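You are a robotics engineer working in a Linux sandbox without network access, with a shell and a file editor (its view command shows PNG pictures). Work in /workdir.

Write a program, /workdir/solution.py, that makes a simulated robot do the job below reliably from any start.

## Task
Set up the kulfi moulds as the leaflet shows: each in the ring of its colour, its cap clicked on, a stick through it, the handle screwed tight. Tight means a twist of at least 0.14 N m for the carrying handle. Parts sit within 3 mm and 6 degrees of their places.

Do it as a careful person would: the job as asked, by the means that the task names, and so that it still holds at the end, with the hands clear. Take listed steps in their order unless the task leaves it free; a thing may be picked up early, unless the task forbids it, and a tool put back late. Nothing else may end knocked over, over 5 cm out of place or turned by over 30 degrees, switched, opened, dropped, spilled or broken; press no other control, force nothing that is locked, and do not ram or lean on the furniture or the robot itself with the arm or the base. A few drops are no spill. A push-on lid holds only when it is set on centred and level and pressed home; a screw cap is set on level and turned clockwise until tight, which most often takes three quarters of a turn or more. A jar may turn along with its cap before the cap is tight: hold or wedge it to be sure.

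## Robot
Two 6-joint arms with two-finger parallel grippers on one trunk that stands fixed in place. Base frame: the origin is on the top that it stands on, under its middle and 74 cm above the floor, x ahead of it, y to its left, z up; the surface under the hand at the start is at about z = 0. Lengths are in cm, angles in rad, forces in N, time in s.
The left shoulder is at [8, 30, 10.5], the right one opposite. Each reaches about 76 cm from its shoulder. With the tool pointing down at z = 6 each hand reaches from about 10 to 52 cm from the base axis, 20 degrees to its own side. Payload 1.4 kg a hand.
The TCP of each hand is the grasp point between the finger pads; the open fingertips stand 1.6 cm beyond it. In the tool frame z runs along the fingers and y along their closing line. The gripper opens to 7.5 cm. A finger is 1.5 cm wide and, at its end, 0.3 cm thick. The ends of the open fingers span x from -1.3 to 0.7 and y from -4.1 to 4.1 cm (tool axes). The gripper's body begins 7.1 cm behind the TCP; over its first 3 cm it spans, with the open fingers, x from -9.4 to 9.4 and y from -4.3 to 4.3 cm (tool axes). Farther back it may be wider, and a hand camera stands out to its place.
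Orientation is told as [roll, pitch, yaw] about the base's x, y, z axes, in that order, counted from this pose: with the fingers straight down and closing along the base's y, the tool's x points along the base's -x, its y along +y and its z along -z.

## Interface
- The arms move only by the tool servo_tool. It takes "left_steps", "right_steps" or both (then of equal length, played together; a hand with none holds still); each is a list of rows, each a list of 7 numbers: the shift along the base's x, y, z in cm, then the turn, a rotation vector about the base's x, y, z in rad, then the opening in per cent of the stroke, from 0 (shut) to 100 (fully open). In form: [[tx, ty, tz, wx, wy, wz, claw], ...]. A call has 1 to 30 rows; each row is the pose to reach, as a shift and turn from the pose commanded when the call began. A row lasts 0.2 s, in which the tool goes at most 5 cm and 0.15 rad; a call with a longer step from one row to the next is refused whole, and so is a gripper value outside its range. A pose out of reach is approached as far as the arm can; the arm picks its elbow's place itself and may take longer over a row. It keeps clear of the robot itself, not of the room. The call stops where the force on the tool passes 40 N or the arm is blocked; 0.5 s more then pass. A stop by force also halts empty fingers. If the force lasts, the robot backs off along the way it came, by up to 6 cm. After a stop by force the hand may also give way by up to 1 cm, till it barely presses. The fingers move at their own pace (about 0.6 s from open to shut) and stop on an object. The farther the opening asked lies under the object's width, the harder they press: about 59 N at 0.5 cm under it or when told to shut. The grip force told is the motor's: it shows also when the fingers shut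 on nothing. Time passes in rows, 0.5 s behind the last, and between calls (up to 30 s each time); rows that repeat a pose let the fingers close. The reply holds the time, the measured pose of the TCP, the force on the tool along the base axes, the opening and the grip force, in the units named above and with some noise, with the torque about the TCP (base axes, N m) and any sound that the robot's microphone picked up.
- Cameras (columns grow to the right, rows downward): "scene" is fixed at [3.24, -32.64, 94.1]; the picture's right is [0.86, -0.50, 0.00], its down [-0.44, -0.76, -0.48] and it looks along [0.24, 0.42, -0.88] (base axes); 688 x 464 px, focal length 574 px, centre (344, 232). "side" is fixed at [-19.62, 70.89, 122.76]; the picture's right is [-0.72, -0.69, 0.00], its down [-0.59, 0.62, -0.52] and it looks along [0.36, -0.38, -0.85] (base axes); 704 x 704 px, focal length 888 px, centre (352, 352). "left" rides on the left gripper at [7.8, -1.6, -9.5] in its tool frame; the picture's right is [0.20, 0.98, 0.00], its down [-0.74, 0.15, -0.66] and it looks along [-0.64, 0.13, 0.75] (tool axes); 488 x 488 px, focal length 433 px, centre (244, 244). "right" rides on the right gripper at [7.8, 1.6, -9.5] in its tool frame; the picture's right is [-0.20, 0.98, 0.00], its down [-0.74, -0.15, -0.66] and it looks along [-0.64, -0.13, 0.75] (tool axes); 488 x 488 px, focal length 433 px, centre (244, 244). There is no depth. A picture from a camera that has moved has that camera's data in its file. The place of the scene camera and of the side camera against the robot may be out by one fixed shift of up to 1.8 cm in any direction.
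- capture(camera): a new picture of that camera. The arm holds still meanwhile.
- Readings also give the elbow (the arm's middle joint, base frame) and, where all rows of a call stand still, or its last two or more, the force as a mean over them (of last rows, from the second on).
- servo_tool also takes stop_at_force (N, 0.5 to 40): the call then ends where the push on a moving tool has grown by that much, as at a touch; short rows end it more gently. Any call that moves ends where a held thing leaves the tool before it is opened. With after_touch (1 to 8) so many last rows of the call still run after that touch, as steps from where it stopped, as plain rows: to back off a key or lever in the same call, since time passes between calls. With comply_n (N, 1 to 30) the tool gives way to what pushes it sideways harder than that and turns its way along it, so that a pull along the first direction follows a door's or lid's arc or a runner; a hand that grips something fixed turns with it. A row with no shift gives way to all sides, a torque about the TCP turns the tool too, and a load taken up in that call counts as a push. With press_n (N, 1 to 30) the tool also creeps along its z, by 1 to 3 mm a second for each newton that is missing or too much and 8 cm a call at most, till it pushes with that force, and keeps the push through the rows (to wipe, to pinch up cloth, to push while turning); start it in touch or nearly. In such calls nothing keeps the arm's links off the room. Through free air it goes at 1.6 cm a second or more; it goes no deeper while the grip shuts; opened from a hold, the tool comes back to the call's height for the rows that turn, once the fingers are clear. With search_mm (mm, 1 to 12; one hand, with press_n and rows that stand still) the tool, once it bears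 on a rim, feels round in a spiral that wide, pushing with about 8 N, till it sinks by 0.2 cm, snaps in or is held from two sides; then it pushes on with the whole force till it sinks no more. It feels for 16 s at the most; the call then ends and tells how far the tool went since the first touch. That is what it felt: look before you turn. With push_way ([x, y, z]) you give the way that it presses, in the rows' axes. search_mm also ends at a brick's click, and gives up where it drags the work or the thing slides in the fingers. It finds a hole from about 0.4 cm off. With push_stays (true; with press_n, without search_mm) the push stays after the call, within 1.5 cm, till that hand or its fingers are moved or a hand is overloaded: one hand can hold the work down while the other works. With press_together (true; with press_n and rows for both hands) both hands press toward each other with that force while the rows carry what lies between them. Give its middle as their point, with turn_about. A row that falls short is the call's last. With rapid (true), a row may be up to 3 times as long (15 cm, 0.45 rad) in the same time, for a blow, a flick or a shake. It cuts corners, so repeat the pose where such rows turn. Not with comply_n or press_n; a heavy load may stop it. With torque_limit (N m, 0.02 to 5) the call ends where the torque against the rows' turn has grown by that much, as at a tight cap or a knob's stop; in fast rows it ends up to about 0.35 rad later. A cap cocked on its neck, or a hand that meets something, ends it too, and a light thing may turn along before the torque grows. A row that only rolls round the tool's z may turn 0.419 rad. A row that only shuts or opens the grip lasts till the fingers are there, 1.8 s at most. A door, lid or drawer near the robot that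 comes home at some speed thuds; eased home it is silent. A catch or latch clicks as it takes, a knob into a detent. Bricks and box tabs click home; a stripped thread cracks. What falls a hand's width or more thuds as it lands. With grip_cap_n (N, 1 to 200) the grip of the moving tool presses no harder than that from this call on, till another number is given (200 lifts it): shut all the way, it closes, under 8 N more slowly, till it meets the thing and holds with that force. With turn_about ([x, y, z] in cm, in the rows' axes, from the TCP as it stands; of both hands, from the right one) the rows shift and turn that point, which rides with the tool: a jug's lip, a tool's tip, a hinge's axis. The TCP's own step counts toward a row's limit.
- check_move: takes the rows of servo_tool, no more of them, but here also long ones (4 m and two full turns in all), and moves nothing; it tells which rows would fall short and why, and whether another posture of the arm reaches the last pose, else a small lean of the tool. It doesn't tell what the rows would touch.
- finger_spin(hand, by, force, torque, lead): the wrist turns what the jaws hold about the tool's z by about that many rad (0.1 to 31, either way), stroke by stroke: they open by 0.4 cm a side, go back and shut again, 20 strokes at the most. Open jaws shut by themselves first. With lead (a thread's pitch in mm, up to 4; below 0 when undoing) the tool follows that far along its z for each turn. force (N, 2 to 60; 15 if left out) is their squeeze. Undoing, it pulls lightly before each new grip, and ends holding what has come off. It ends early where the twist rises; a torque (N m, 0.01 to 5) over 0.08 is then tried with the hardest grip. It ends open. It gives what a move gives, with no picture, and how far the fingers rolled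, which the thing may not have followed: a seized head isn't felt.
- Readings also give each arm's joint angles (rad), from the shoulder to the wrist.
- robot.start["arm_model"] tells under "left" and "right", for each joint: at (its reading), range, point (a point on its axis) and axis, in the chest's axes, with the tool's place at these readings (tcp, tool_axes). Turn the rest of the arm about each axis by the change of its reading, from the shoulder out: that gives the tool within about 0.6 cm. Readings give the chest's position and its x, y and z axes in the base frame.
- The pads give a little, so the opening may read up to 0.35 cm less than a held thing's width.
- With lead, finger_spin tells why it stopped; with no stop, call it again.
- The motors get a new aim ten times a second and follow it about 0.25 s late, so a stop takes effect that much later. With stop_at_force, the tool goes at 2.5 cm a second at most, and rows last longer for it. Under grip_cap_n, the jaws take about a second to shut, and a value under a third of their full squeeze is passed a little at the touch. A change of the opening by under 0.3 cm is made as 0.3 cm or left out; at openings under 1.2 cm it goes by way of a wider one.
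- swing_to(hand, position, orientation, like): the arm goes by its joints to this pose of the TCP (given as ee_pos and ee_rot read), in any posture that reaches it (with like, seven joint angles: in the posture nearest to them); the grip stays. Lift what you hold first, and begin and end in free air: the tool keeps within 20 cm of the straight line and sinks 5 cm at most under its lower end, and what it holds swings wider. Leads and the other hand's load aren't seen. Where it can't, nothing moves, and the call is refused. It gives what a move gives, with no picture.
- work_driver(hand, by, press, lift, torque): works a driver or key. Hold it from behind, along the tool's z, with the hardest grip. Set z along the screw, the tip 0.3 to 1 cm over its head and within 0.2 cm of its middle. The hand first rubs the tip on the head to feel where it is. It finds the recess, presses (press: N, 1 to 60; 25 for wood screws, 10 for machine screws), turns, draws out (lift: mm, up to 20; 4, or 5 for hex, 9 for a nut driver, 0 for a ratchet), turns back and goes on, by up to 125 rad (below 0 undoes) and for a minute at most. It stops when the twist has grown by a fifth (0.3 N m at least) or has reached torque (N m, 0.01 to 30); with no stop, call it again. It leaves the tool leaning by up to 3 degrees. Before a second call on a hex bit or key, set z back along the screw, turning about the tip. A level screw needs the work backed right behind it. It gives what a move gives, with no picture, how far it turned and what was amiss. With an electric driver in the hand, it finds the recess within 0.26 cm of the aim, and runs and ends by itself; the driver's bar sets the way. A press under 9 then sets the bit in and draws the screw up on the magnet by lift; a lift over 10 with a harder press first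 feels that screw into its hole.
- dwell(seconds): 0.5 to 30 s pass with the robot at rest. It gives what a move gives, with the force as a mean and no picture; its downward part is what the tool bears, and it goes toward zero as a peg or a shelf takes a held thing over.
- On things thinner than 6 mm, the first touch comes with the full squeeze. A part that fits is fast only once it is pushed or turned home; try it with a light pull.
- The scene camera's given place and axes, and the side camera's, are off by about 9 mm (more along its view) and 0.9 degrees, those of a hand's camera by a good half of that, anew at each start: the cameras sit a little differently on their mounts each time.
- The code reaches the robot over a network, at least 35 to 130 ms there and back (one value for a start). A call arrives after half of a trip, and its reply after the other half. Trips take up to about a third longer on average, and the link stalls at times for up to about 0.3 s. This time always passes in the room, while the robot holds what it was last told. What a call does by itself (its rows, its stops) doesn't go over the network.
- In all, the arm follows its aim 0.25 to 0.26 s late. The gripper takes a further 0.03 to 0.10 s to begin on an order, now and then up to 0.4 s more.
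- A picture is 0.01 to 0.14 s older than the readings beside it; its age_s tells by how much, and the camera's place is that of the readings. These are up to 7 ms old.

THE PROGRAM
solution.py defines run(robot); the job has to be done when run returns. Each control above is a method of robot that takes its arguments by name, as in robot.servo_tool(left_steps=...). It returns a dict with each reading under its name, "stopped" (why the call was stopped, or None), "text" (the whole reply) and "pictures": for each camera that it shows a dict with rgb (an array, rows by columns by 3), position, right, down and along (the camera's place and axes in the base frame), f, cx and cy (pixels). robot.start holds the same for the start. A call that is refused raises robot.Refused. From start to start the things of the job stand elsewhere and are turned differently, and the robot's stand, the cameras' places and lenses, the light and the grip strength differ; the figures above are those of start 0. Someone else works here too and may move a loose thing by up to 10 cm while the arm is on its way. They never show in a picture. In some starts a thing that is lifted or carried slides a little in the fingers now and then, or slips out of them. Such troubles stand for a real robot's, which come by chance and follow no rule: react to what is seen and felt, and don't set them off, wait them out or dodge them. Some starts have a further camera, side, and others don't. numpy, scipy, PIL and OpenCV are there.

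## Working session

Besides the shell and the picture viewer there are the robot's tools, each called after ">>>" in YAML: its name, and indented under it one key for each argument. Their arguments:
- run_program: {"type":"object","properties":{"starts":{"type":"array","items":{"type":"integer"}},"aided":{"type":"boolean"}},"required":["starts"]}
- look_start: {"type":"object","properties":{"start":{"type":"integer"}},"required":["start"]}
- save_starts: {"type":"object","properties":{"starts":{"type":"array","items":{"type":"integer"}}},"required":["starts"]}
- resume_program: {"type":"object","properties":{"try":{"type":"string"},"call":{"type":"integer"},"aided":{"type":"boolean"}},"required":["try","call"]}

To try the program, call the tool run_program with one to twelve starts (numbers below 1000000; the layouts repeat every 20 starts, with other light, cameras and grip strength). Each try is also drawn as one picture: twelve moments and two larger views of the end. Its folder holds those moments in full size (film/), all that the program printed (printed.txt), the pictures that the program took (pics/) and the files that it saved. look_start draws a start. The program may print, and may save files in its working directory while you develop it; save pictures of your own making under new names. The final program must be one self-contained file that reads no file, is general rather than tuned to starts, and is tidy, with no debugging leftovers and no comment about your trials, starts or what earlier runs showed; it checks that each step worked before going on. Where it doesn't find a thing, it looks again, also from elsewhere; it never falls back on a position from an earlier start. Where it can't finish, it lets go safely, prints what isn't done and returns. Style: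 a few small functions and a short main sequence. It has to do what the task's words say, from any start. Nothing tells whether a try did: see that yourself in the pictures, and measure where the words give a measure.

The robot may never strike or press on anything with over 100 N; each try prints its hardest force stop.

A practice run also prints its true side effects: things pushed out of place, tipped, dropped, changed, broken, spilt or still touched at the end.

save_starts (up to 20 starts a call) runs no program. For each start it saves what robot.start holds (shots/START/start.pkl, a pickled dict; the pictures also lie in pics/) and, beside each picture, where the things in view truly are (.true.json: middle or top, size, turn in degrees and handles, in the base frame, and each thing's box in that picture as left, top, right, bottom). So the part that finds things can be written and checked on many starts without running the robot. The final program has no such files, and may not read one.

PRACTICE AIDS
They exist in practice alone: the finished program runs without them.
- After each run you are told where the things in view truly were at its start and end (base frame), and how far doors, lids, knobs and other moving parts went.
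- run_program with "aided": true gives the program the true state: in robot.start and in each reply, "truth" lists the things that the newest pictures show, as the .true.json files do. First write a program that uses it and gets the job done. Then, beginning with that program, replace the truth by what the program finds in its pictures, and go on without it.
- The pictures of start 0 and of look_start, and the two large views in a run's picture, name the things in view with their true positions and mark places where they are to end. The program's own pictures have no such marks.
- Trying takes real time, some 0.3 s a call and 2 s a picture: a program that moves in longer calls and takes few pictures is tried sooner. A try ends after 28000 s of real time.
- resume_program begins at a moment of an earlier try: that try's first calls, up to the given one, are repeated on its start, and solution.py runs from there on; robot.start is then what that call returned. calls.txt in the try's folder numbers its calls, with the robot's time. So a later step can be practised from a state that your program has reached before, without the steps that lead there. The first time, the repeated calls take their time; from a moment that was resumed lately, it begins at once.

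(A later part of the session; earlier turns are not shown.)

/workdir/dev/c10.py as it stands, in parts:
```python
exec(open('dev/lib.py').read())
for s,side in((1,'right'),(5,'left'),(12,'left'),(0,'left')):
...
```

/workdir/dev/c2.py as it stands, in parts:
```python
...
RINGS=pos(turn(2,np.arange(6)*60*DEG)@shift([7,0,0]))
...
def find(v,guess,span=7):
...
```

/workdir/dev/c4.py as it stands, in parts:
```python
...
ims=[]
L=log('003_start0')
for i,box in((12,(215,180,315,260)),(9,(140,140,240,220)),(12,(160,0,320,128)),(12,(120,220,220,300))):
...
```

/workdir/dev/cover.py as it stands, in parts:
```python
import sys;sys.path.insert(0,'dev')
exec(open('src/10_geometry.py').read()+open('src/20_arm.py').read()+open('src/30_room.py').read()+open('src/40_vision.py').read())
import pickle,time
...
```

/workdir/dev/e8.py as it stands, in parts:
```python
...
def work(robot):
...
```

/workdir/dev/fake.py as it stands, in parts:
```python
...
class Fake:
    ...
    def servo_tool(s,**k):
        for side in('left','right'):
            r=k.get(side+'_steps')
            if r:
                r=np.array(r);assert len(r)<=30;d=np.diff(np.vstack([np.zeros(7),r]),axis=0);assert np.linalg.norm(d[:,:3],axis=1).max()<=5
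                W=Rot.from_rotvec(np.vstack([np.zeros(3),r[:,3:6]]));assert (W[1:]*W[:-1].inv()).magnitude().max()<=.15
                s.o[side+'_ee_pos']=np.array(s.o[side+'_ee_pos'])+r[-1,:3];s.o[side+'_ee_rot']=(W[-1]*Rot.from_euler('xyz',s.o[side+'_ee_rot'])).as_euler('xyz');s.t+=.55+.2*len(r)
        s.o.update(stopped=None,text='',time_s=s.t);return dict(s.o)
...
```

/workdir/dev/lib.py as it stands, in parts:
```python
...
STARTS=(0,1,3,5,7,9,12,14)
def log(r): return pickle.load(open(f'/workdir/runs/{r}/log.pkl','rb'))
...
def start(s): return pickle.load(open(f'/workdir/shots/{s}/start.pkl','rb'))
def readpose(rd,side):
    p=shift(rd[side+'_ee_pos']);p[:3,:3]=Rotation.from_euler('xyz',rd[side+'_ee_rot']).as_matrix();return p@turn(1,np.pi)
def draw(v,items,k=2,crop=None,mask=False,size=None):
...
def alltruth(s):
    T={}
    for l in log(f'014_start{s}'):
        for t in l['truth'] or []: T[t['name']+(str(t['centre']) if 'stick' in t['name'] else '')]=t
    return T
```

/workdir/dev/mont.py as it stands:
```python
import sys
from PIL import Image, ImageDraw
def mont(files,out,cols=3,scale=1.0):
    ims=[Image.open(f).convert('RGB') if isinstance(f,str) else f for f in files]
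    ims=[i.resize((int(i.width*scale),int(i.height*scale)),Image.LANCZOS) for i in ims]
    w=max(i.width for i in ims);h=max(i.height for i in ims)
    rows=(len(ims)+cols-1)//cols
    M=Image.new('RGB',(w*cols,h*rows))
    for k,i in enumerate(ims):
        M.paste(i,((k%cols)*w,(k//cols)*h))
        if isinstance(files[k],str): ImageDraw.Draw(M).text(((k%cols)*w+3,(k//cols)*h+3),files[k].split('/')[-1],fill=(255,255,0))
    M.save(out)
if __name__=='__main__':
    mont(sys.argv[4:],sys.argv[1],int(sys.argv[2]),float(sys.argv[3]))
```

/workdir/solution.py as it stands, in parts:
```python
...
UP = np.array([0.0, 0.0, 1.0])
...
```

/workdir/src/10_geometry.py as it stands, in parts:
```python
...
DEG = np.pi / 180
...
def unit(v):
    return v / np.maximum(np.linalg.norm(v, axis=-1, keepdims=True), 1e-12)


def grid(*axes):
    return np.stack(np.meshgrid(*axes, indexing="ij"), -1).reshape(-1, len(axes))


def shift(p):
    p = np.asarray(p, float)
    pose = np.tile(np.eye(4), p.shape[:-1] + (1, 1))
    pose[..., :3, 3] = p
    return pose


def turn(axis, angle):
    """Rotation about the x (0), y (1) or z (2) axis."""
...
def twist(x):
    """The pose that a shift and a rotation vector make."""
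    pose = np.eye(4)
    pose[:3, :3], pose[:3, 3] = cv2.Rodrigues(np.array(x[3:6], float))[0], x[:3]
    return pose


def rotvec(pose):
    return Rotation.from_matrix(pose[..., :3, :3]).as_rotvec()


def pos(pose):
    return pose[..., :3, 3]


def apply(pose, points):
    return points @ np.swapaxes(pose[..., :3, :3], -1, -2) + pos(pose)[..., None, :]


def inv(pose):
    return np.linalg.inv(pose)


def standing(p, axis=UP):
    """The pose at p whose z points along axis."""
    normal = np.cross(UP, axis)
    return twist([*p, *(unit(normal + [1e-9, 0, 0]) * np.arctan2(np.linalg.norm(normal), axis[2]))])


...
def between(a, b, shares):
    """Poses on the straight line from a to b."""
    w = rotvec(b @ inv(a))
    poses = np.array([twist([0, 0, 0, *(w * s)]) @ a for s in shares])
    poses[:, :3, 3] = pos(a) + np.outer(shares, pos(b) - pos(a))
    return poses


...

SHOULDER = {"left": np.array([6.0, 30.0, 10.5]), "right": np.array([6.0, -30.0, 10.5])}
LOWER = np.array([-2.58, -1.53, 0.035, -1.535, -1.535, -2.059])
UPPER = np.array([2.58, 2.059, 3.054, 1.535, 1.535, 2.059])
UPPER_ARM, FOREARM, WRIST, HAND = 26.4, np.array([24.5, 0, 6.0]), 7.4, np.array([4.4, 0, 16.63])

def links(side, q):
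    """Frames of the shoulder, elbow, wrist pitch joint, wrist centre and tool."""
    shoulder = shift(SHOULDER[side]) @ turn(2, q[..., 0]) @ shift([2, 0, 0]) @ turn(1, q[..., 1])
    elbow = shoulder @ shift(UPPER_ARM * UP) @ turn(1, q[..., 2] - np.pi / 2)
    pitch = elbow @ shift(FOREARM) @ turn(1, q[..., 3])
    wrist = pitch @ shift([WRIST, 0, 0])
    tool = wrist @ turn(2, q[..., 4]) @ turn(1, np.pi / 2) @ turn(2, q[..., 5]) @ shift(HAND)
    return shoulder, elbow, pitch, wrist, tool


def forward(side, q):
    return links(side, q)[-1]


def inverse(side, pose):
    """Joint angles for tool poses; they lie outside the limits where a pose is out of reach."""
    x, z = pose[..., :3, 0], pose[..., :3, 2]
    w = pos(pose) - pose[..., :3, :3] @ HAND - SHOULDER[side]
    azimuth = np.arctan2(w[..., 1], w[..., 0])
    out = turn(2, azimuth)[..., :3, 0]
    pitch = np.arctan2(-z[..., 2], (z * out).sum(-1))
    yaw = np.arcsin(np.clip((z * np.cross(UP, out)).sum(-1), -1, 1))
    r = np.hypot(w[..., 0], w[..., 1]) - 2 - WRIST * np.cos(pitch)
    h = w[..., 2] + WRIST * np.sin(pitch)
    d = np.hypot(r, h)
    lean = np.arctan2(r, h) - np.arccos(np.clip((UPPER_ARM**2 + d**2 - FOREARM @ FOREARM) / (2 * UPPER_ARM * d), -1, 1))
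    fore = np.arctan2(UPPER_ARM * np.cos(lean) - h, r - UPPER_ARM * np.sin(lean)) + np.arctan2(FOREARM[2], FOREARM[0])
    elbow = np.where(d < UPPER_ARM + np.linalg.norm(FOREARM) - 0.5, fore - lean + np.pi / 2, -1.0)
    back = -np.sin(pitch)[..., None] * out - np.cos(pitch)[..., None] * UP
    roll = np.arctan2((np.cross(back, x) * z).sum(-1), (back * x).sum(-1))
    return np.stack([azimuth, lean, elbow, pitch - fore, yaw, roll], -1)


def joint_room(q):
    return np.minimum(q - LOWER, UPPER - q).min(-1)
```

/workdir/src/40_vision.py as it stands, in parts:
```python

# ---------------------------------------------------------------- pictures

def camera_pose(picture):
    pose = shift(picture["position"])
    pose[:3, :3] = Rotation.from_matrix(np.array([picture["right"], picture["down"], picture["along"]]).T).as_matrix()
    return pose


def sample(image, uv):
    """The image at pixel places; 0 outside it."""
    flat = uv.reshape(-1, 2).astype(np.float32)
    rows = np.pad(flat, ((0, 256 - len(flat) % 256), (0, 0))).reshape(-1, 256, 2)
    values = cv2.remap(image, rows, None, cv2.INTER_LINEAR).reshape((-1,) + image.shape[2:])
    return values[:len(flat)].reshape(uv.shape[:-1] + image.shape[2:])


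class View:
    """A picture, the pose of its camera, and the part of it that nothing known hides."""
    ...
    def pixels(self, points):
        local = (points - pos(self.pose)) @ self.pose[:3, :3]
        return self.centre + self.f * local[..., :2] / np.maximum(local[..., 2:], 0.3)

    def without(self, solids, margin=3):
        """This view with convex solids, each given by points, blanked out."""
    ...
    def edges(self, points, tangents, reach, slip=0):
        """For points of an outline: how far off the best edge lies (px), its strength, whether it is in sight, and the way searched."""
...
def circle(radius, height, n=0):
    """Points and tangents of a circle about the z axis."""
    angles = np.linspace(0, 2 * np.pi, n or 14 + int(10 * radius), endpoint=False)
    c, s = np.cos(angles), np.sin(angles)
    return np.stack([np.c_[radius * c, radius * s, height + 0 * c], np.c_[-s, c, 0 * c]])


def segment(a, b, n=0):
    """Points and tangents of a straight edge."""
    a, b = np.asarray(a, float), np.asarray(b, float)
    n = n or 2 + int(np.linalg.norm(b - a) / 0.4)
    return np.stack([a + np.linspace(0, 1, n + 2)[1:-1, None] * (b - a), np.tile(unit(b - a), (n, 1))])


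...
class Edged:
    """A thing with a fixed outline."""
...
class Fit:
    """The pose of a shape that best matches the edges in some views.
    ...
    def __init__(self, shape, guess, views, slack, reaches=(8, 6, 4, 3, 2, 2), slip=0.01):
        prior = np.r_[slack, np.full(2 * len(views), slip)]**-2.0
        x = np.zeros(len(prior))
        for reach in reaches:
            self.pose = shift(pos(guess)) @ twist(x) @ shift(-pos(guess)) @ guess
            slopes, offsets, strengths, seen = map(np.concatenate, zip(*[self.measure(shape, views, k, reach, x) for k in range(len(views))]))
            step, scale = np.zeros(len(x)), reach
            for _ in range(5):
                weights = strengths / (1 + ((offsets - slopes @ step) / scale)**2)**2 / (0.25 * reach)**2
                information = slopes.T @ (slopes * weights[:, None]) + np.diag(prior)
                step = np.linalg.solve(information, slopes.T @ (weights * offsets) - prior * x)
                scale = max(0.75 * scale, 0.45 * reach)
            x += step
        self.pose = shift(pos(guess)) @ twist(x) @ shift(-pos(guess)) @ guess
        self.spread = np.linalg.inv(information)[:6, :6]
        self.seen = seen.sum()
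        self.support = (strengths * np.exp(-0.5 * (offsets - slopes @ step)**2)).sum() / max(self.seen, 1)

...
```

```bash
cd /workdir && python3 - <<'EOF'
s=open('src/10_geometry.py').read()
s=s.replace('def links(side, q):','def links(base, q):').replace('shoulder = shift(SHOULDER[side]) @ turn(2','shoulder = base @ turn(2')
s=s.replace('''def forward(side, q):
    return links(side, q)[-1]''','''def forward(base, q):
    return links(base, q)[-1]''')
s=s.replace('def inverse(side, pose):','def inverse(base, pose):').replace('''    x, z = pose[..., :3, 0], pose[..., :3, 2]
    w = pos(pose) - pose[..., :3, :3] @ HAND - SHOULDER[side]''','''    pose = inv(base) @ pose
    x, z, w = pose[..., :3, 0], pose[..., :3, 2], pos(pose @ shift(-HAND))''')
s=s.replace('''SHOULDER = {"left": np.array([6.0, 30.0, 10.5]), "right": np.array([6.0, -30.0, 10.5])}''','''BASES = {"left": shift([6, 30, 10.5]), "right": shift([6, -30, 10.5])}''')
s=s.replace('''def joint_room(q):''','''def droop(q):
    """How far gravity takes the joints beyond their readings, through the play of their gears."""
    fore = q[..., 1] + q[..., 2] - np.pi / 2
    pitch = fore + q[..., 3]
    wrist = np.cos(pitch) * (1.02 + 0.67 * np.cos(q[..., 4]))
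    shoulder = 7.36 * np.sin(q[..., 1]) + 4.73 * np.cos(fore - 0.28) + wrist
    side = -0.67 * np.sin(pitch) * np.sin(q[..., 4])
    return np.stack([0 * side, 0.4 * np.tanh(shoulder / 0.4), 0 * side, 0.25 * np.tanh(wrist / 0.15), 0.27 * np.tanh(side / 0.06), 0 * side], -1) * DEG


def joint_room(q):''')
s=s.replace('''def standing(p''','''def nudged(pose, x):
    """The pose, shifted along and turned about the base's axes at its own origin."""
    return shift(pos(pose)) @ twist(x) @ shift(-pos(pose)) @ pose


def difference(a, b):
    """The shift and turn from pose b to pose a."""
    return np.concatenate([pos(a) - pos(b), rotvec(a @ inv(b))], -1)


def standing(p''')
open('src/10_geometry.py','w').write(s)
s=open('src/40_vision.py').read()
s=s.replace('shift(pos(guess)) @ twist(x) @ shift(-pos(guess)) @ guess','nudged(guess, x)')
open('src/40_vision.py','w').write(s)
EOF
cat > src/20_arm.py <<'EOF'


# ---------------------------------------------------------------- arms

FRICTION = np.array([3, 10, 12, 12, 9, 8]) * 1e-3      # how far each joint stops short of its command
STIFFNESS = np.array([80, 80, 80, 10, 10, 10]) * 100   # N cm / rad
WRIST_LEAD = np.array([0, 0, 0, 0.55, 0.55, 0.55])     # rows by which the slower joints are led
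FULL_OPENING = 7.5


def eased(n):
    shares = np.arange(1, n + 1) / n
    return shares - np.sin(2 * np.pi * shares) / 9


class Failed(Exception):
    """A step did not work."""


class Arm:
    """One arm. Joint angles are as the motors read them; poses are true ones, by the calibrated base and joint offsets."""

    def __init__(self, robot, side):
        self.robot, self.side = robot, side
        self.nominal = self.base = BASES[side]
        self.offset = np.zeros(6)
        self.opening = FULL_OPENING
        self.note(robot.start)
        self.aim = self.q

    def note(self, reply):
        side = self.side
        pose = shift(reply[side + "_ee_pos"])
        pose[:3, :3] = Rotation.from_euler("xyz", reply[side + "_ee_rot"]).as_matrix()
        self.q = inverse(self.nominal, pose @ turn(1, np.pi))
        self.width = reply[side + "_grip_width"]
        self.force = np.array(reply[side + "_force"])
        self.reply = reply

    def links(self, q):
        return links(self.base, q + self.offset + droop(q))

    def forward(self, q):
        return self.links(q)[-1]

    def inverse(self, pose):
        q = inverse(self.base, pose) - self.offset
        return q - droop(q - droop(q))

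    @property
    def pose(self):
        return self.forward(self.q)

    def jacobian(self, point):
        """Shift of a point that rides with the tool, and turn of the tool, for each joint."""
        return difference(self.forward(self.q + 1e-5 * np.eye(6)) @ shift(point), self.pose @ shift(point)).T / 1e-5

    def send(self, commands, **options):
        """Plays commanded joint angles as rows, in as many calls as it takes. False if it was stopped."""
        poses = [forward(self.nominal, self.aim)]
        for pose in forward(self.nominal, np.array(commands)):
            n = int(max(np.linalg.norm(pos(pose) - pos(poses[-1])) / 4.9, np.linalg.norm(rotvec(pose @ inv(poses[-1]))) / 0.147)) + 1
            poses.extend(between(poses[-1], pose, np.arange(1, n + 1) / n))
        for first in range(0, len(poses) - 1, 30):
            part = np.array(poses[first + 1:first + 31])
            rows = np.c_[difference(part, poses[first]), np.full(len(part), 100 * self.opening / FULL_OPENING)].tolist()
            self.note(self.robot.servo_tool(**{self.side + "_steps": rows}, **options))
            if self.reply["stopped"] or "reach" in self.reply["text"]:
                self.aim = self.q
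                return False
        self.aim = commands[-1]
        return True

    def follow(self, path, rest=1, **options):
        """Moves through joint angles, one set a row, making up for friction and for the slow wrist."""
        path = np.vstack([self.q, np.clip(path, LOWER, UPPER), np.clip(path[-1], LOWER, UPPER)])
        held, slack, commands = self.q, np.clip(self.aim - self.q, -2.5 * FRICTION, 2.5 * FRICTION), []
        for before, now, after in zip(path, path[1:], path[2:]):
            way, moves = np.sign(now - held), abs(now - held) > 1e-3
            slack = np.where(moves, way * np.maximum(way * slack, FRICTION), slack)
            held = np.where(moves, now, held)
            commands.append(held + slack + WRIST_LEAD * (after - before) / 2 * (len(path) > 3))
        commands += [held + slack] * rest
        return self.send(np.clip(commands, LOWER - 0.02, UPPER + 0.02), **options)

    def line(self, goal, step=3.0, rest=1, **options):
        """Moves the tool straight to goal, easing in and out."""
        way = difference(goal, self.pose)
        n = int(max(np.linalg.norm(way[:3]) / step, np.linalg.norm(way[3:]) / 0.09)) + 1
        path = self.inverse(between(self.pose, goal, eased(n)))
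        if joint_room(path).min() < -0.03:
            raise Failed("a straight move leaves the arm's reach")
        return self.follow(path, rest, **options)

    def settle(self, goal, point=(0, 0, 0), within=0.08, height=0.25):
        """Brings a point that rides with the tool to where goal has it; the wrist makes the last millimetres."""
        for _ in range(5):
            miss = difference(goal @ shift(point), self.pose @ shift(point))
            if np.hypot(*miss[:2]) > 0.6 or abs(miss[2]) > height or np.linalg.norm(miss[3:]) > 2.5 * DEG:
                self.line(goal, 0.6, rest=0)
            elif np.hypot(*miss[:2]) > within:
                weights = np.array([1, 1, 0.1, 2, 2, 2])
                change = np.linalg.lstsq(weights[:, None] * self.jacobian(point)[:, 3:], weights * miss, rcond=None)[0]
                self.follow(np.array([self.q + np.r_[0, 0, 0, change]]))
            else:
                return

    def press(self, force, point=(0, 0, 0), rows=4):
        """Bears down through a point that rides with the tool, by leading the soft joints."""
        bend = self.jacobian(point)[2] * -force / STIFFNESS
        return self.send(self.aim + np.outer(np.arange(1, rows + 1) / rows, bend))

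    def grip(self, opening, force=None):
        self.opening = opening
        self.send([self.aim], **({"grip_cap_n": force} if force else {}))
EOF
cat > src/45_eyes.py <<'EOF'


# ---------------------------------------------------------------- hand cameras

# One finger, in the tool frame; y counts outward from its pad.
FINGER_EDGES = np.array([[[0.685, 0.08, 1.62], [0.685, 0.29, 1.62]], [[0.685, 0.29, 1.62], [0.685, 0.805, -1.43]],
                         [[0.685, 0.805, -1.43], [0.685, 2.75, -5]], [[-4.86, 0.08, -4], [-0.7, 0.08, 1.87]],
                         [[-0.7, 0.08, 1.87], [0.685, 0.08, 1.62]]])
FINGER_SECTIONS = np.array([[[x, y, z] for x, z in ends for y in (0, thick)] for ends, thick in [
    ([(0.7, 1.62), (-0.7, 1.87)], 0.3), ([(0.7, -1.43), (-3.05, -1.43)], 0.82), ([(0.7, -6), (-6.3, -6)], 3.6)]])
HOME = np.array([0, 0.44, 1.33, 1.38, 0, 0])    # the posture at which the readings of the tool's place are right


def hand_solids(width):
    fingers = [(FINGER_SECTIONS[i:i + 2].reshape(-1, 3) + [0, width / 2, 0]) * [1, side, 1] for i in (0, 1) for side in (1, -1)]
    return fingers + [grid([-5, 0.9], [-4.5, 4.5], [-7])]


def fit_fingers(view, width):
    """Fits the dark outline of the open fingers to a view whose pose is in the tool frame."""
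    lines = [segment(*((edge + [0, width / 2, 0]) * [1, side, 1])[::side]) for side in (1, -1) for edge in FINGER_EDGES]
    points, tangents = np.concatenate(lines, 1)
    across = unit(view.pixels(points + 0.01 * tangents) - view.pixels(points))[:, ::-1] * [4, -4]
    light = cv2.GaussianBlur(np.log(view.rgb.max(2) + np.float32(12)), (0, 0), 1.5)
    shifts = grid(np.arange(-1.8, 1.9, 0.15), np.arange(-1.8, 1.9, 0.15), np.arange(-1.8, 1.9, 0.3))
    uv = view.pixels(points + shifts[:, None])
    contrast = np.tanh(2 * (sample(light, uv + across) - sample(light, uv - across))) * ((uv > 5) & (uv < len(light) - 6)).all(-1)
    guess = shift(pos(view.pose) + shifts[abs(contrast.mean(1)).argmax()])
    return Fit(Edged([np.stack([points - pos(view.pose), tangents])]), guess, [view], [0.5] * 3 + [0.5 * DEG] * 3, (6, 4, 3, 2, 2, 2))


class HandCamera:
    def __init__(self, arm):
        picture = arm.robot.start["pictures"][arm.side]
        self.arm = arm
        self.told = inv(forward(arm.nominal, arm.q)) @ camera_pose(picture)
        self.fingers = fit_fingers(View(picture, self.told), arm.width)
        self.mount = shift(pos(self.told)) @ inv(self.fingers.pose) @ self.told

    def view(self, picture, width):
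        q = inverse(self.arm.nominal, camera_pose(picture) @ inv(self.told))
        view = View(picture, self.mount).without(hand_solids(width))
        view.q, view.pose = q, self.arm.forward(q) @ self.mount
        return view

    def calibrate(self, sightings, stand, slack):
        """Finds the arm's base and joint offsets and the camera's mount from (view, fit) pairs of the stand.

        Returns the stand's pose, which may lie by slack (cm) from the one given, and each sighting's misfit.
        """
        arm, q = self.arm, np.array([view.q for view, _ in sightings] + [HOME])
        cameras, seen = np.array([view.pose for view, _ in sightings]), np.array([fit.pose for _, fit in sightings])
        weights = inv(np.linalg.cholesky([2 * fit.spread + np.diag([0.05] * 3 + [0.002] * 3)**2 for _, fit in sightings]))
        mount_spread = np.linalg.cholesky(3 * self.fingers.spread)
        scales = np.r_[np.array([0.5, 0.7, 1.2, 2.5, 1.5, 2.3]) * DEG, 1, 1, 1, 0.3 * DEG, 0.4 * DEG, slack, slack, slack / 7]

        def misfit(x):
            offset, base, place = np.split(x[6:] * scales, [6, 11])
            arm.offset, arm.base = offset, nudged(arm.nominal, np.r_[base, 0] - [0, 0, 0, 0, 0.8 * DEG, 0])
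            self.mount = shift(pos(self.told)) @ inv(nudged(self.fingers.pose, mount_spread @ x[:6])) @ self.told
            tools, pose = arm.forward(q), nudged(stand, [*place[:2], 0, 0, 0, place[2]])
            errors = weights @ difference(seen, cameras @ inv(tools[:-1] @ self.mount) @ pose)[..., None]
            return np.r_[errors.ravel(), (pos(tools[-1]) - pos(forward(arm.nominal, HOME))) / 0.3, x], pose

        x = np.zeros(6 + len(scales))
        for round_ in range(9):
            errors, _ = misfit(x)
            sizes = np.linalg.norm(errors[:6 * len(seen)].reshape(-1, 6), axis=1)
            trust = np.r_[np.repeat(1 / np.hypot(1, sizes / max(5, 1.5 * np.median(sizes)))**(1 + (round_ > 3)), 6), np.ones(3 + len(x))]
            slopes = np.array([misfit(x + step)[0] - errors for step in 1e-4 * np.eye(len(x))]).T / 1e-4
            x -= np.linalg.lstsq(trust[:, None] * slopes, trust * errors, rcond=None)[0]
        return misfit(x)[1], sizes
EOF
cat > dev/f4.py <<'EOF'
# refit the finger edge model so that the mount shows no mean error over all starts
exec(open('dev/lib.py').read())
V=[]
for s in range(20):
    if s==10: continue
    st=start(s)
    for side in('left','right'):
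        pic=st['pictures'][side];v=View(pic,inv(readpose(st,side))@camera_pose(pic));V.append((side,v,fit_fingers(v,7.51)))
for side in('left','right'):
    X=np.array([difference(f.pose,shift(pos(v.pose))) for sd,v,f in V if sd==side]);print(side,X.mean(0)/np.r_[1,1,1,DEG,DEG,DEG],X.std(0)/np.r_[1,1,1,DEG,DEG,DEG])
    for sg in(1,-1):
      for e in FINGER_EDGES:
        P,T=segment(*((e+[0,3.755,0])*[1,sg,1]),8);O=[]
        for sd,v,f in V:
            if sd==side:
                off,stn,seen,ac=v.edges(apply(f.pose,P-pos(v.pose)),T,4);O.append(np.where(stn>.4,off,np.nan))
        O=np.array(O);print('  ',sg,np.nanmedian(np.vstack([O,np.zeros(8)]),0),(~np.isnan(O)).mean().round(2))
EOF
python3 dev/f4.py
```

```text
left [-0.04  0.07  0.01 -0.28 -0.39  0.37] [0.42 0.32 0.5  0.2  0.4  0.24]
   1 [-0.52 -0.16  0.    0.14  0.16  0.09  0.   -0.21] 1.0
   1 [-0.08 -0.08 -0.02 -0.01  0.05  0.08  0.1   0.58] 1.0
   1 [ 0.93 -0.27 -1.59 -2.83 -3.28  0.    0.    0.  ] 0.47
   1 [-0.11 -0.03  0.    0.06  0.15  0.39  0.01 -0.94] 0.99
   1 [-0.83 -0.38  0.04  0.46  0.87  1.23  1.67  1.77] 0.97
   -1 [3.33 3.2  2.9  2.59 2.34 2.22 2.19 2.26] 0.98
   -1 [ 0.07  0.04  0.05  0.08  0.04  0.02 -0.02 -0.04] 1.0
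   -1 [0.43 2.19 3.69 2.36 2.3  1.64 0.   0.  ] 0.36
   -1 [ 1.68  1.26  0.73  0.22 -0.22 -0.66 -0.57  0.07] 1.0
   -1 [ 0.56  0.41  0.27  0.11 -0.   -0.11 -0.29 -0.26] 1.0
right [-0.04 -0.07 -0.    0.41 -0.41 -0.32] [0.58 0.37 0.48 0.36 0.29 0.23]
   1 [-3.12 -3.   -2.72 -2.39 -2.09 -1.95 -1.93 -2.03] 0.98
   1 [ 0.06  0.02  0.01 -0.02 -0.04 -0.08 -0.11 -0.07] 1.0
   1 [-0.5  -2.44 -2.07  1.6   0.    0.    0.    0.  ] 0.25
   1 [-1.53 -1.03 -0.59 -0.11  0.31  0.77  0.67 -0.01] 1.0
   1 [-0.48 -0.29 -0.18 -0.04  0.02  0.14  0.24  0.13] 1.0
   -1 [ 0.33  0.08 -0.04 -0.14 -0.15 -0.08  0.    0.18] 1.0
   -1 [ 0.19  0.11  0.08  0.    0.01 -0.06 -0.14 -0.57] 1.0
   -1 [-1.    0.14  1.41  2.69  3.43  0.67  0.    0.  ] 0.5
   -1 [ 0.14  0.04 -0.05 -0.07 -0.2  -0.16  0.05  1.04] 1.0
   -1 [ 0.99  0.28 -0.13 -0.49 -0.9  -1.33 -1.74 -1.97] 1.0
```

```bash
cd /workdir && cat > dev/f5.py <<'EOF'
exec(open('dev/lib.py').read())
out=[]
for s,side in((1,'right'),(2,'right')):
    st=start(s);pic=st['pictures'][side];v=View(pic,inv(readpose(st,side))@camera_pose(pic));f=fit_fingers(v,7.51)
    v.rgb=(255*(v.rgb/255)**.55).astype(np.uint8)
    lines=[segment(*((e+[0,3.755,0])*[1,sd,1]),10) for sd in(1,-1) for e in FINGER_EDGES]
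    out.append(draw(v,[(Edged(lines),f.pose@shift(-pos(v.pose)))],3).crop((0,400,1464,1100)))
mont(out,'v/m.png',1,1)
EOF
python3 dev/f5.py
```

```text
(no output)
```

View /workdir/v/m.png

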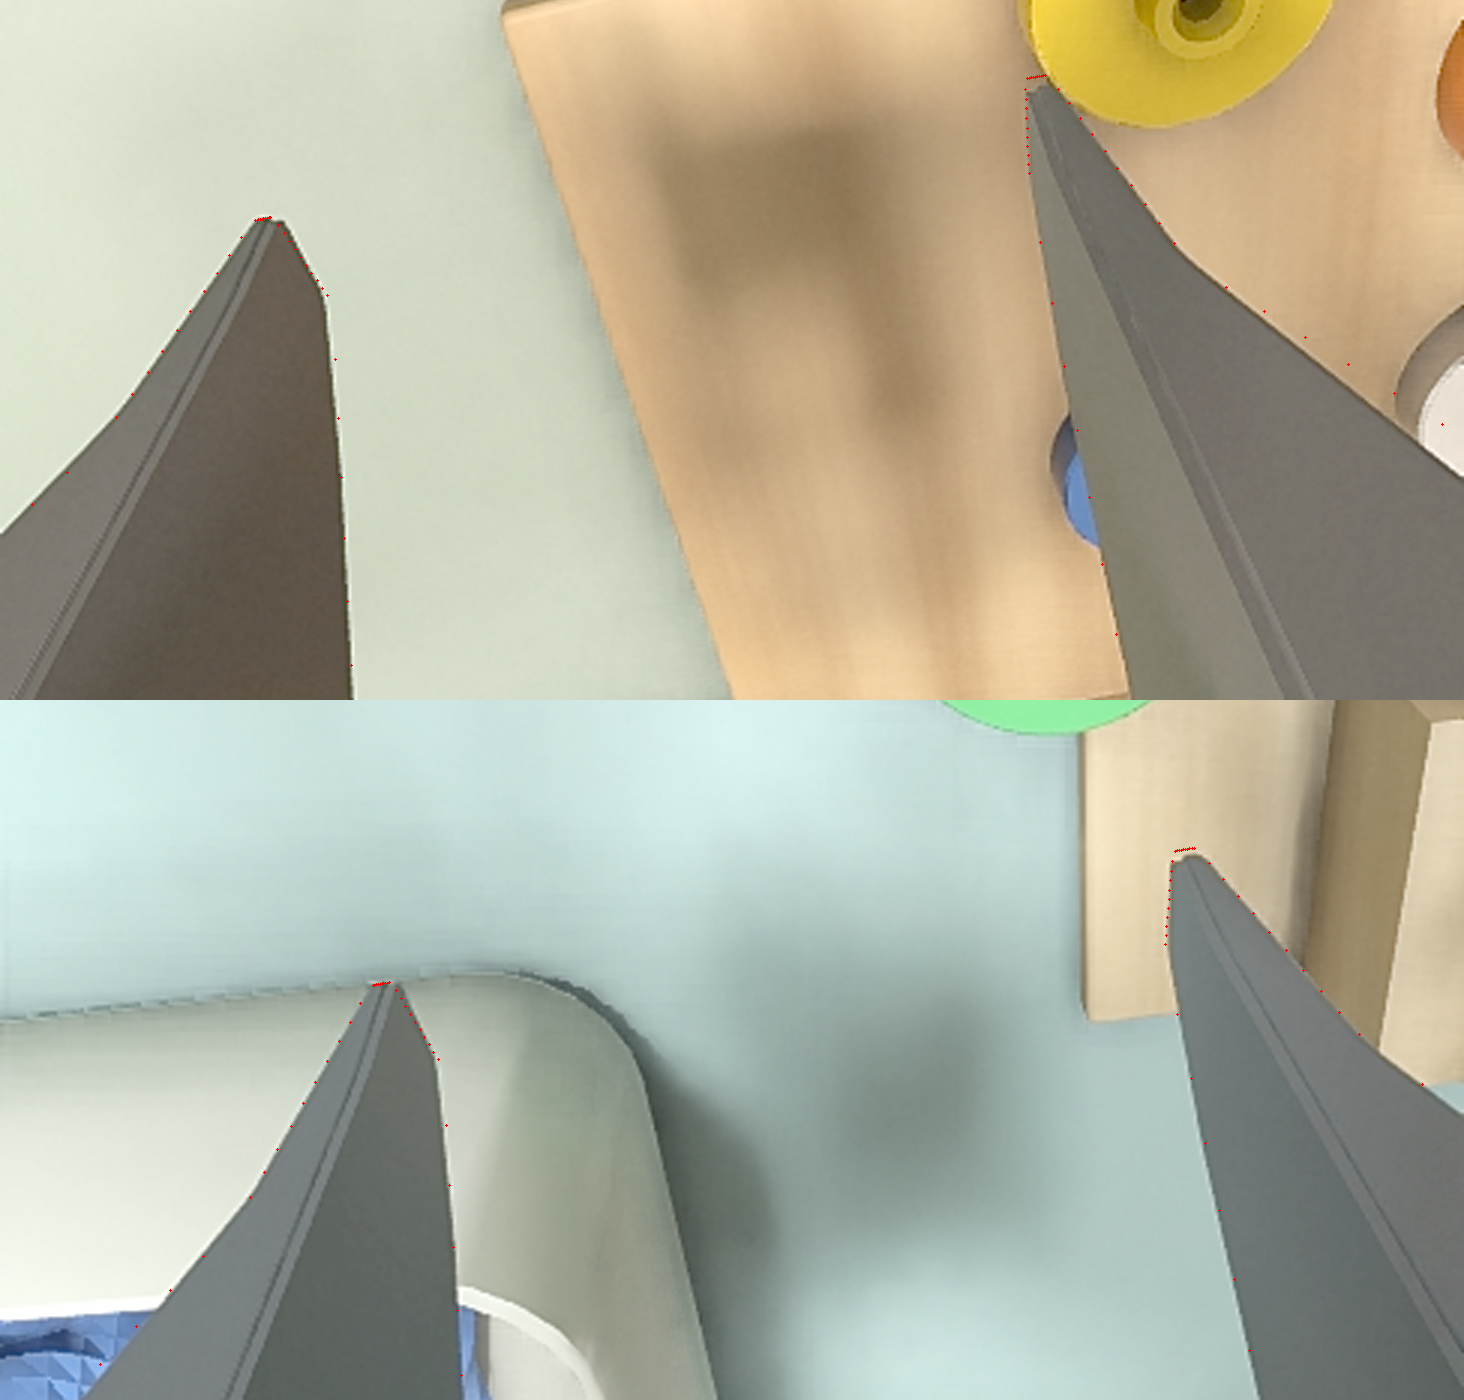

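```bash
cd /workdir && cat > dev/f6.py <<'EOF'
exec(open('dev/lib.py').read())
V=[];L3=log('003_start0')
for s in range(20):
    if s==10: continue
    st=start(s)
    for side in('left','right'):
        pic=st['pictures'][side];told=inv(readpose(st,side))@camera_pose(pic);v=View(pic,told);vs=[(v,7.5)]
        if s==0: vs+=[(View(L3[i]['pic'],told),L3[i]['read'][side+'_grip_width']) for i in((1,2,5,13) if side=='left' else (21,22,23,34))]
        V.append([vs,difference(fit_fingers(v,7.51).pose,shift(pos(told)))])
print([w for v,w in V[0][0]])
g0=np.array([[.685,.08,1.62],[.685,.29,1.62],[.685,.805,-1.43],[.685,2.6,-5],[-4.86,.08,-4],[-.7,.08,1.87]]);g=g0.copy()
E=[(0,1,3),(1,2,10),(2,3,10),(4,5,16),(5,0,5)]
def model(g,w,x,v):
    P,T=np.concatenate([segment(*((g[[a,b]]+[0,w/2,0])*[1,sd,1]),n) for sd in(1,-1) for a,b,n in E],1)
    return apply(shift(pos(v.pose))@twist(x)@shift(-pos(v.pose)),P),T
sg=np.array([.5,.5,.5,.5*DEG,.5*DEG,.5*DEG])
for reach in(6,5,4,3,3,2,2,2,2):
    H=np.eye(18)/.25**2;b=-(g-g0).ravel()/.25**2;B=[];rs=[]
    for vs,x in V:
        h=np.diag(np.r_[sg**-2,np.zeros(18)]);r=np.r_[-x/sg**2,np.zeros(18)]
        for v,w in vs:
            P,T=model(g,w,x,v);off,st,seen,ac=v.edges(P,T,reach);uv=v.pixels(P)
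            if w<6: st=st*np.tile(np.r_[np.ones(23),np.zeros(21)],2)
            J=np.array([((v.pixels(model(g+1e-4*e[6:].reshape(6,3),w,x+1e-4*e[:6],v)[0])-uv)*ac).sum(1)/1e-4 for e in np.eye(24)]).T
            W=st/(1+(off/(.4*reach))**2)/.5**2;h+=J.T@(J*W[:,None]);r+=J.T@(W*off);rs.append(np.where(st>.4,off,np.nan))
        A=np.linalg.inv(h[:6,:6]);H+=h[6:,6:]-h[6:,:6]@A@h[:6,6:];b+=r[6:]-h[6:,:6]@A@r[:6];B.append((A@r[:6],A@h[:6,6:]))
    d=np.linalg.solve(H,b);g=g+d.reshape(6,3)
    for a,(p,m) in zip(V,B): a[1]=a[1]+p-m@d
print(g.round(3).tolist(),np.nanmedian(abs(np.array(rs))),'\n',np.sqrt(np.diag(np.linalg.inv(H))).reshape(6,3).T)
for k in(0,1): X=np.array([x for vs,x in V[k::2]]);print(X.mean(0)/np.r_[1,1,1,DEG,DEG,DEG],X.std(0)/np.r_[1,1,1,DEG,DEG,DEG])
print(np.nanmedian(np.vstack([rs[10::2],np.zeros(88)]),0).round(1))
EOF
python3 dev/f6.py
```

```text
[7.5, 4.49, 2.29, 7.48, 7.48]
[[0.499, 0.036, 1.624], [0.652, 0.269, 1.55], [0.648, 0.762, -1.212], [0.669, 2.41, -5.196], [-5.188, 0.232, -3.74], [-0.692, -0.025, 1.362]] 0.123518917709589 
 [[0.07 0.07 0.06 0.07 0.12 0.07]
 [0.01 0.   0.   0.09 0.01 0.01]
 [0.07 0.07 0.07 0.21 0.14 0.07]]
[-0.06  0.04 -0.02  0.01 -0.02 -0.01] [0.44 0.32 0.49 0.25 0.45 0.25]
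[-0.06 -0.05 -0.04  0.08 -0.    0.01] [0.59 0.36 0.47 0.37 0.26 0.29]
[-0.1  0.   0.   0.1  0.1  0.1  0.1  0.   0.   0.   0.   0.   0.   0.1  0.  -0.  -0.  -0.   0.   0.   0.   0.   0.  -0.1 -0.  -0.   0.   0.   0.1  0.   0.   0.1  0.3
  0.2  0.4  0.3 -0.1 -0.6 -1.1 -0.1  0.6  0.3  0.  -0.3  0.  -0.   0.1  0.1  0.1  0.1  0.   0.   0.1 -0.   0.  -0.  -0.   0.  -0.  -0.  -0.  -0.  -0.  -0.  -0.1  0.
  0.   0.4  0.3  0.2  0.1  0.   0.  -0.  -0.1 -0.2 -0.3 -0.4 -0.4 -0.4  0.   0.5  1.   0.7  0.1 -0.   0.  -0. ]
```

```bash
cd /workdir && python3 - <<'EOF'
s=open('src/45_eyes.py').read()
a=s.index('FINGER_EDGES = ');b=s.index('FINGER_SECTIONS')
s=s[:a]+'''FINGER_CORNERS = np.array([[-5.19, 0.23, -3.74], [-0.69, -0.025, 1.36], [0.5, 0.035, 1.625], [0.65, 0.27, 1.55], [0.65, 0.76, -1.21], [0.67, 2.41, -5.2]])
'''+s[b:]
s=s.replace('''    lines = [segment(*((edge + [0, width / 2, 0]) * [1, side, 1])[::side]) for side in (1, -1) for edge in FINGER_EDGES]
    points, tangents = np.concatenate(lines, 1)''','''    corners = [((FINGER_CORNERS + [0, width / 2, 0]) * [1, side, 1])[::side] for side in (1, -1)]
    points, tangents = np.concatenate([segment(a, b) for line in corners for a, b in zip(line, line[1:])], 1)''')
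s=s.replace('[(0.7, 1.62), (-0.7, 1.87)], 0.3)','[(0.66, 1.62), (-0.7, 1.62)], 0.27)').replace('([(0.7, -1.43), (-3.05, -1.43)], 0.82), ([(0.7, -6), (-6.3, -6)], 3.6)','([(0.66, -1.2), (-2.95, -1.2)], 0.77), ([(0.7, -6), (-7, -6)], 2.9)')
open('src/45_eyes.py','w').write(s)
EOF
cat > dev/k1.py <<'EOF'
exec(open('dev/c2.py').read().split("if __name__")[0])
from fake import Fake
class Stand:
    def outline(self,eye):
        L=[]
        for c in RINGS:
            lip,top,low=circle(2.74,5,30),circle(1.96,5,18),circle(1.82,4.6,18);way=unit(eye-c-5*UP)
            lip[0,:,2]-=0.1*(lip[0]@(way*[1,1,0])>0.3);f=circle(1,0,18)[0]@way
            L.append(np.concatenate([lip,top[:,f>.4],low[:,f<.1]],1)+[[c],[[0,0,0]]])
        p=circle(10,4.85,80);L.append(p[:,p[0]@unit(eye)<2])
        return np.concatenate(L,1)
OUT={}
for s in STARTS:
    L=log(f'014_start{s}');t=alltruth(s)['kulfi stand'];S=shift([*t['centre'][:2],0])@turn(2,(t['yaw']+120)*DEG);R=Fake(s);OUT[s]=dict(S=S,views={},cams={})
    for side in('left','right'):
        A=Arm(R,side);C=HandCamera(A);sight=[]
        for i,l in enumerate(L):
            if l['cam']!=side: continue
            v=C.view(l['pic'],7.5)
            if sample(v.free,v.pixels(apply(S,RINGS+5*UP))).sum()<4: continue
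            g,sc=find(v,S)
            if sc<1.5: continue
            f=Fit(Stand(),g,[v],[1,1,2,.07,.07,.07],(5,4,3,3,2,2,2))
            if f.support>.7: sight.append((v,f))
        t0=time.time();P,sz=C.calibrate(sight,S,3);free=difference(P,S);P,sz=C.calibrate(sight,S,.01)
        print(s,side[0],'free',free[:2],round(free[5]/DEG,2),'off',A.offset/DEG,'base',pos(A.base)-pos(A.nominal),sz.round(1),round(time.time()-t0,2))
        OUT[s]['cams'][side]=(A.base,A.offset,C.mount)
        for i,l in enumerate(L):
            if l['cam']==side: v=C.view(l['pic'],7.5);OUT[s]['views'][i]=v.pose
    for i in(0,1):
        v=View(L[i]['pic'],camera_pose(L[i]['pic']));g,sc=find(v,S);f=Fit(Stand(),g,[v],[1,1,2,.017,.017,.017],(4,3,3,2,2,2))
        if f.support>.6: OUT[s]['views'][i]=S@inv(f.pose)@v.pose
pickle.dump(OUT,open('dev/cal.pkl','wb'))
EOF
time python3 dev/k1.py
```

```text
0 l free [0.24 0.07] 0.46 off [-0.48 -0.16  0.73 -1.85  2.16  3.37] base [-0.62 -0.64 -0.03] [1.9 4.6 1.8 5.  3.6 2.6 2.8 5.7] 0.1
0 r free [-0.01 -0.1 ] 0.13 off [-0.2   0.12  1.19  1.36  1.3   4.21] base [ 0.86 -0.44 -0.11] [2.2 2.  3.8 2.3 2.  2.2 4.8 2.1] 0.1
1 l free [ 0.19 -0.33] 0.1 off [-0.2   0.4  -0.52  2.59  1.98  1.47] base [ 0.7  -0.22 -0.31] [1.2 3.2 6.7 4.2 5.8 3.5 2.8 1.7 1.7] 0.1
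1 r free [-0.04 -0.01] -0.02 off [ 0.04 -0.24  0.87  4.44 -0.93 -0.16] base [ 2.05  0.25 -0.46] [2.4 2.5 1.2 1.  1.7] 0.09
3 l free [-0.16 -0.13] 0.37 off [-0.3   0.07 -0.71 -0.51  0.33 -0.83] base [-0.23  0.22 -0.45] [2.1 1.1 3.  1.6 1.7] 0.09
3 r free [ 0.21 -0.2 ] -0.22 off [ 0.2  -0.46  1.02 -0.07 -1.18  2.91] base [ 0.31  0.22 -0.12] [2.3 6.1 2.6 1.2 2.2 2.4 2.1] 0.09
5 l free [-0.05 -0.01] -0.26 off [ 0.21 -0.04  0.14 -3.35 -1.02  3.69] base [-1.27 -0.08 -0.28] [ 2.  15.4  1.7  1.1  3.4  3.5] 0.09
5 r free [-0.14 -0.11] -0.01 off [-0.08  0.28 -0.28  0.21  0.71  2.37] base [ 0.09 -0.21 -0.38] [2.  1.3 2.5 6.9 2.3 1.1] 0.09
7 l free [-0.47  0.17] -0.18 off [ 0.3   0.3  -0.84  0.94 -2.26 -2.12] base [ 0.44  0.46 -0.26] [0.6 1.6 2.3 1.8 2.5 4.3] 0.09
7 r free [0.16 0.14] 0.08 off [ 0.   -0.19 -0.27 -0.57 -1.1   1.37] base [-0.5   0.05 -0.29] [2.8 3.7 3.2 3.9 1.1 3.  2.9 1.9] 0.09
9 l free [-0.1  -0.15] 0.61 off [-0.51  0.51 -0.96 -1.35  0.91 -0.72] base [-0.72  0.16 -0.57] [2.5 1.1 2.  1.8] 0.09
9 r free [-0.26 -0.24] 0.12 off [-0.22 -0.09  0.07  0.57  1.51  0.7 ] base [ 0.37 -0.13 -0.29] [1.4 2.6 8.6 1.5 2.4 2.5 1.8] 0.09
12 l free [-0.06  0.12] 0.92 off [-0.75 -0.   -0.15 -3.15  0.46 -1.14] base [-1.03  0.2  -0.23] [ 4.8  3.4 11.8  4.5  4.2  3. ] 0.09
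12 r free [ 0.01 -0.04] 0.44 off [-0.35 -0.47  0.05 -1.19  0.05  0.03] base [-0.72  0.19 -0.22] [2.7 3.2 3.5 3.3 1.4 6.6 1.6 2.4] 0.1
14 l free [-0.12 -0.  ] -0.11 off [ 0.15  0.08 -0.14  0.87 -0.62 -1.23] base [ 0.36  0.18 -0.36] [2.1 1.8 2.6 2.1 1.2 2.6] 0.09
14 r free [-0.4   0.02] 0.18 off [-0.2   0.27 -0.44  1.49 -0.09 -1.53] base [ 0.65  0.2  -0.57] [2.2 1.8 9.2 1.3 1.3 0.8] 0.09
real	0m7.956s
user	0m7.927s
sys	0m0.281s
```

```bash
cd /workdir && cat >> dev/lib.py <<'EOF'
def calviews(s):
    C=pickle.load(open('/workdir/dev/cal.pkl','rb'))[s];L=log(f'014_start{s}');V=[]
    for i,P in sorted(C['views'].items()):
        side=L[i]['cam']
        if side in C['cams']: v=View(L[i]['pic'],C['cams'][side][2]).without(hand_solids(7.5));v.pose=P
        else: v=View(L[i]['pic'],P)
        v.cam,v.i=side,i;V.append(v)
    return V,C['S']
EOF
python3 -c "import matplotlib; print(matplotlib.__version__)"; cat > dev/col1.py <<'EOF'
exec(open('dev/lib.py').read())
names=['pink','blue','orange','white','yellow','green'];RINGS=pos(turn(2,np.arange(6)*60*DEG)@shift([7,0,0]))
ch=lambda c:np.stack([np.log((c[...,0]+10)/(c[...,1]+10)),np.log((c[...,2]+10)/(c[...,1]+10))],-1)
DATA=[]
for s in STARTS:
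    V,S=calviews(s);T=alltruth(s)
    for cam in('scene','side','left','right'):
        vs=[v for v in V if v.cam==cam]
        if not vs: continue
        px=np.vstack([cv2.blur(v.rgb,(3,3))[::4,::4][v.free[::4,::4]>0] for v in vs]).astype(float);c=ch(px)
        g=c[(c[:,0]<-.02)&(c[:,0]>-.45)&(c[:,1]>-.4)&(c[:,1]<.15)];tab=np.median(g,0)
        fin=np.median(ch(np.vstack([v.rgb[380:440,np.r_[20:60,430:470]].reshape(-1,3) for v in vs]).astype(float)),0)
        ring=np.median(ch(np.vstack([sample(v.rgb,u)[sample(v.free,u)>.9] for v in vs for u in [v.pixels(apply(S,circle(2.35,5)[0]+RINGS[3]))]]).astype(float)),0)
        print(s,cam,'table',tab,'finger-t',fin-tab,'white ring-t',ring-tab,np.median(px[:,1]))
        for v in vs:
            im=cv2.blur(v.rgb,(3,3)).astype(np.float32)
            def add(kind,k,P):
                u=v.pixels(P);ok=sample(v.free,u)>.9;DATA.extend((kind,k,*(ch(p)-tab),p.max()) for p in sample(im,u)[ok])
            for k,n in enumerate(names):
                add(0,k,apply(S,circle(2.35,5,8)[0]+RINGS[k]))
                t=T.get(n+' kulfi mould')
                if t: add(1,k,np.array(t['centre'])+(np.random.uniform(-1,1,(12,3))*([.7,.7,3.5] if t['tilt']<5 else .7)))
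                t=T.get(n+' mould cap')
                if t: add(2,k,np.array(t['centre'])+circle(1.4,0,8)[0])
        DATA.extend((3,6,*(a-tab),p.max()) for a,p in zip(c[::60],px[::60]))
pickle.dump(np.array(DATA),open('/tmp/col.pkl','wb'))
D=np.array(DATA);ims=[]
cols=[(255,100,200),(60,120,255),(255,120,0),(255,255,255),(255,255,0),(0,255,0),(160,160,160)]
for kind in range(4):
    im=np.zeros((620,620,3),np.uint8)
    for g in np.arange(-2,2.1,.5): x=int(260+g*170);y=int(200-g*170);im[:,np.clip(x,0,619)]=50;im[np.clip(y,0,619)]=50
    for d in np.random.permutation(D[D[:,0]==kind]): im[np.clip(int(200-d[3]*170),0,619),np.clip(int(260+d[2]*170),0,619)]=cols[int(d[1])]
    ims.append(Image.fromarray(im))
mont(ims,'v/m.png',2)
EOF
python3 dev/col1.py
```

```text
0 scene table [-0.07 -0.12] finger-t [ 0.09 -0.01] white ring-t [0.11 0.07] 130.0
0 side table [-0.05 -0.15] finger-t [0. 0.] white ring-t [0.13 0.09] 129.0
0 left table [-0.09 -0.13] finger-t [0.14 0.  ] white ring-t [0.07 0.11] 138.0
0 right table [-0.07 -0.13] finger-t [0.15 0.02] white ring-t [0.1  0.08] 124.0
1 left table [-0.09 -0.14] finger-t [0.15 0.  ] white ring-t [0.11 0.08] 128.0
1 right table [-0.06 -0.16] finger-t [0.14 0.01] white ring-t [0.13 0.05] 143.0
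3 scene table [-0.1 -0.1] finger-t [0.14 0.03] white ring-t [0.1 0.1] 140.0
3 side table [-0.11 -0.12] finger-t [ 0.17 -0.  ] white ring-t [0.11 0.08] 136.0
3 left table [-0.1  -0.13] finger-t [0.14 0.02] white ring-t [0.1  0.13] 157.0
3 right table [-0.09 -0.14] finger-t [ 0.14 -0.02] white ring-t [0.09 0.08] 163.0
5 scene table [-0.08 -0.15] finger-t [ 0.09 -0.  ] white ring-t [0.1  0.09] 129.0
5 left table [-0.09 -0.15] finger-t [0.15 0.  ] white ring-t [0.09 0.14] 152.0
5 right table [-0.09 -0.15] finger-t [ 0.15 -0.02] white ring-t [0.12 0.08] 110.0
7 scene table [-0.11 -0.12] finger-t [0.   0.01] white ring-t [0.11 0.11] 147.0
7 side table [-0.11 -0.12] finger-t [ 0.12 -0.04] white ring-t [0.11 0.1 ] 162.0
7 left table [-0.09 -0.12] finger-t [0.15 0.  ] white ring-t [0.1  0.12] 158.0
7 right table [-0.05 -0.16] finger-t [0.14 0.01] white ring-t [0.05 0.16] 201.0
9 scene table [-0.14 -0.09] finger-t [ 0.18 -0.01] white ring-t [0.14 0.06] 133.0
9 side table [-0.13 -0.09] finger-t [ 0.19 -0.07] white ring-t [0.14 0.06] 133.0
9 left table [-0.13 -0.09] finger-t [0.15 0.01] white ring-t [0.14 0.08] 140.0
9 right table [-0.12 -0.08] finger-t [0.14 0.05] white ring-t [0.14 0.07] 137.0
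12 scene table [-0.12 -0.14] finger-t [0.   0.01] white ring-t [0.13 0.08] 130.0
12 side table [-0.1  -0.14] finger-t [ 0.21 -0.09] white ring-t [0.13 0.06] 137.0
12 left table [-0.15 -0.12] finger-t [0.15 0.  ] white ring-t [0.15 0.12] 180.0
12 right table [-0.12 -0.15] finger-t [ 0.14 -0.01] white ring-t [0.12 0.15] 179.0
14 scene table [-0.11 -0.16] finger-t [0.09 0.  ] white ring-t [0.12 0.08] 140.0
14 left table [-0.12 -0.14] finger-t [0.14 0.  ] white ring-t [0.11 0.11] 137.0
14 right table [-0.14 -0.13] finger-t [0.14 0.01] white ring-t [0.12 0.07] 147.0Traceback (most recent call last):
  File "<string>", line 1, in <module>
    import matplotlib; print(matplotlib.__version__)
    ^^^^^^^^^^^^^^^^^
ModuleNotFoundError: No module named 'matplotlib'
```

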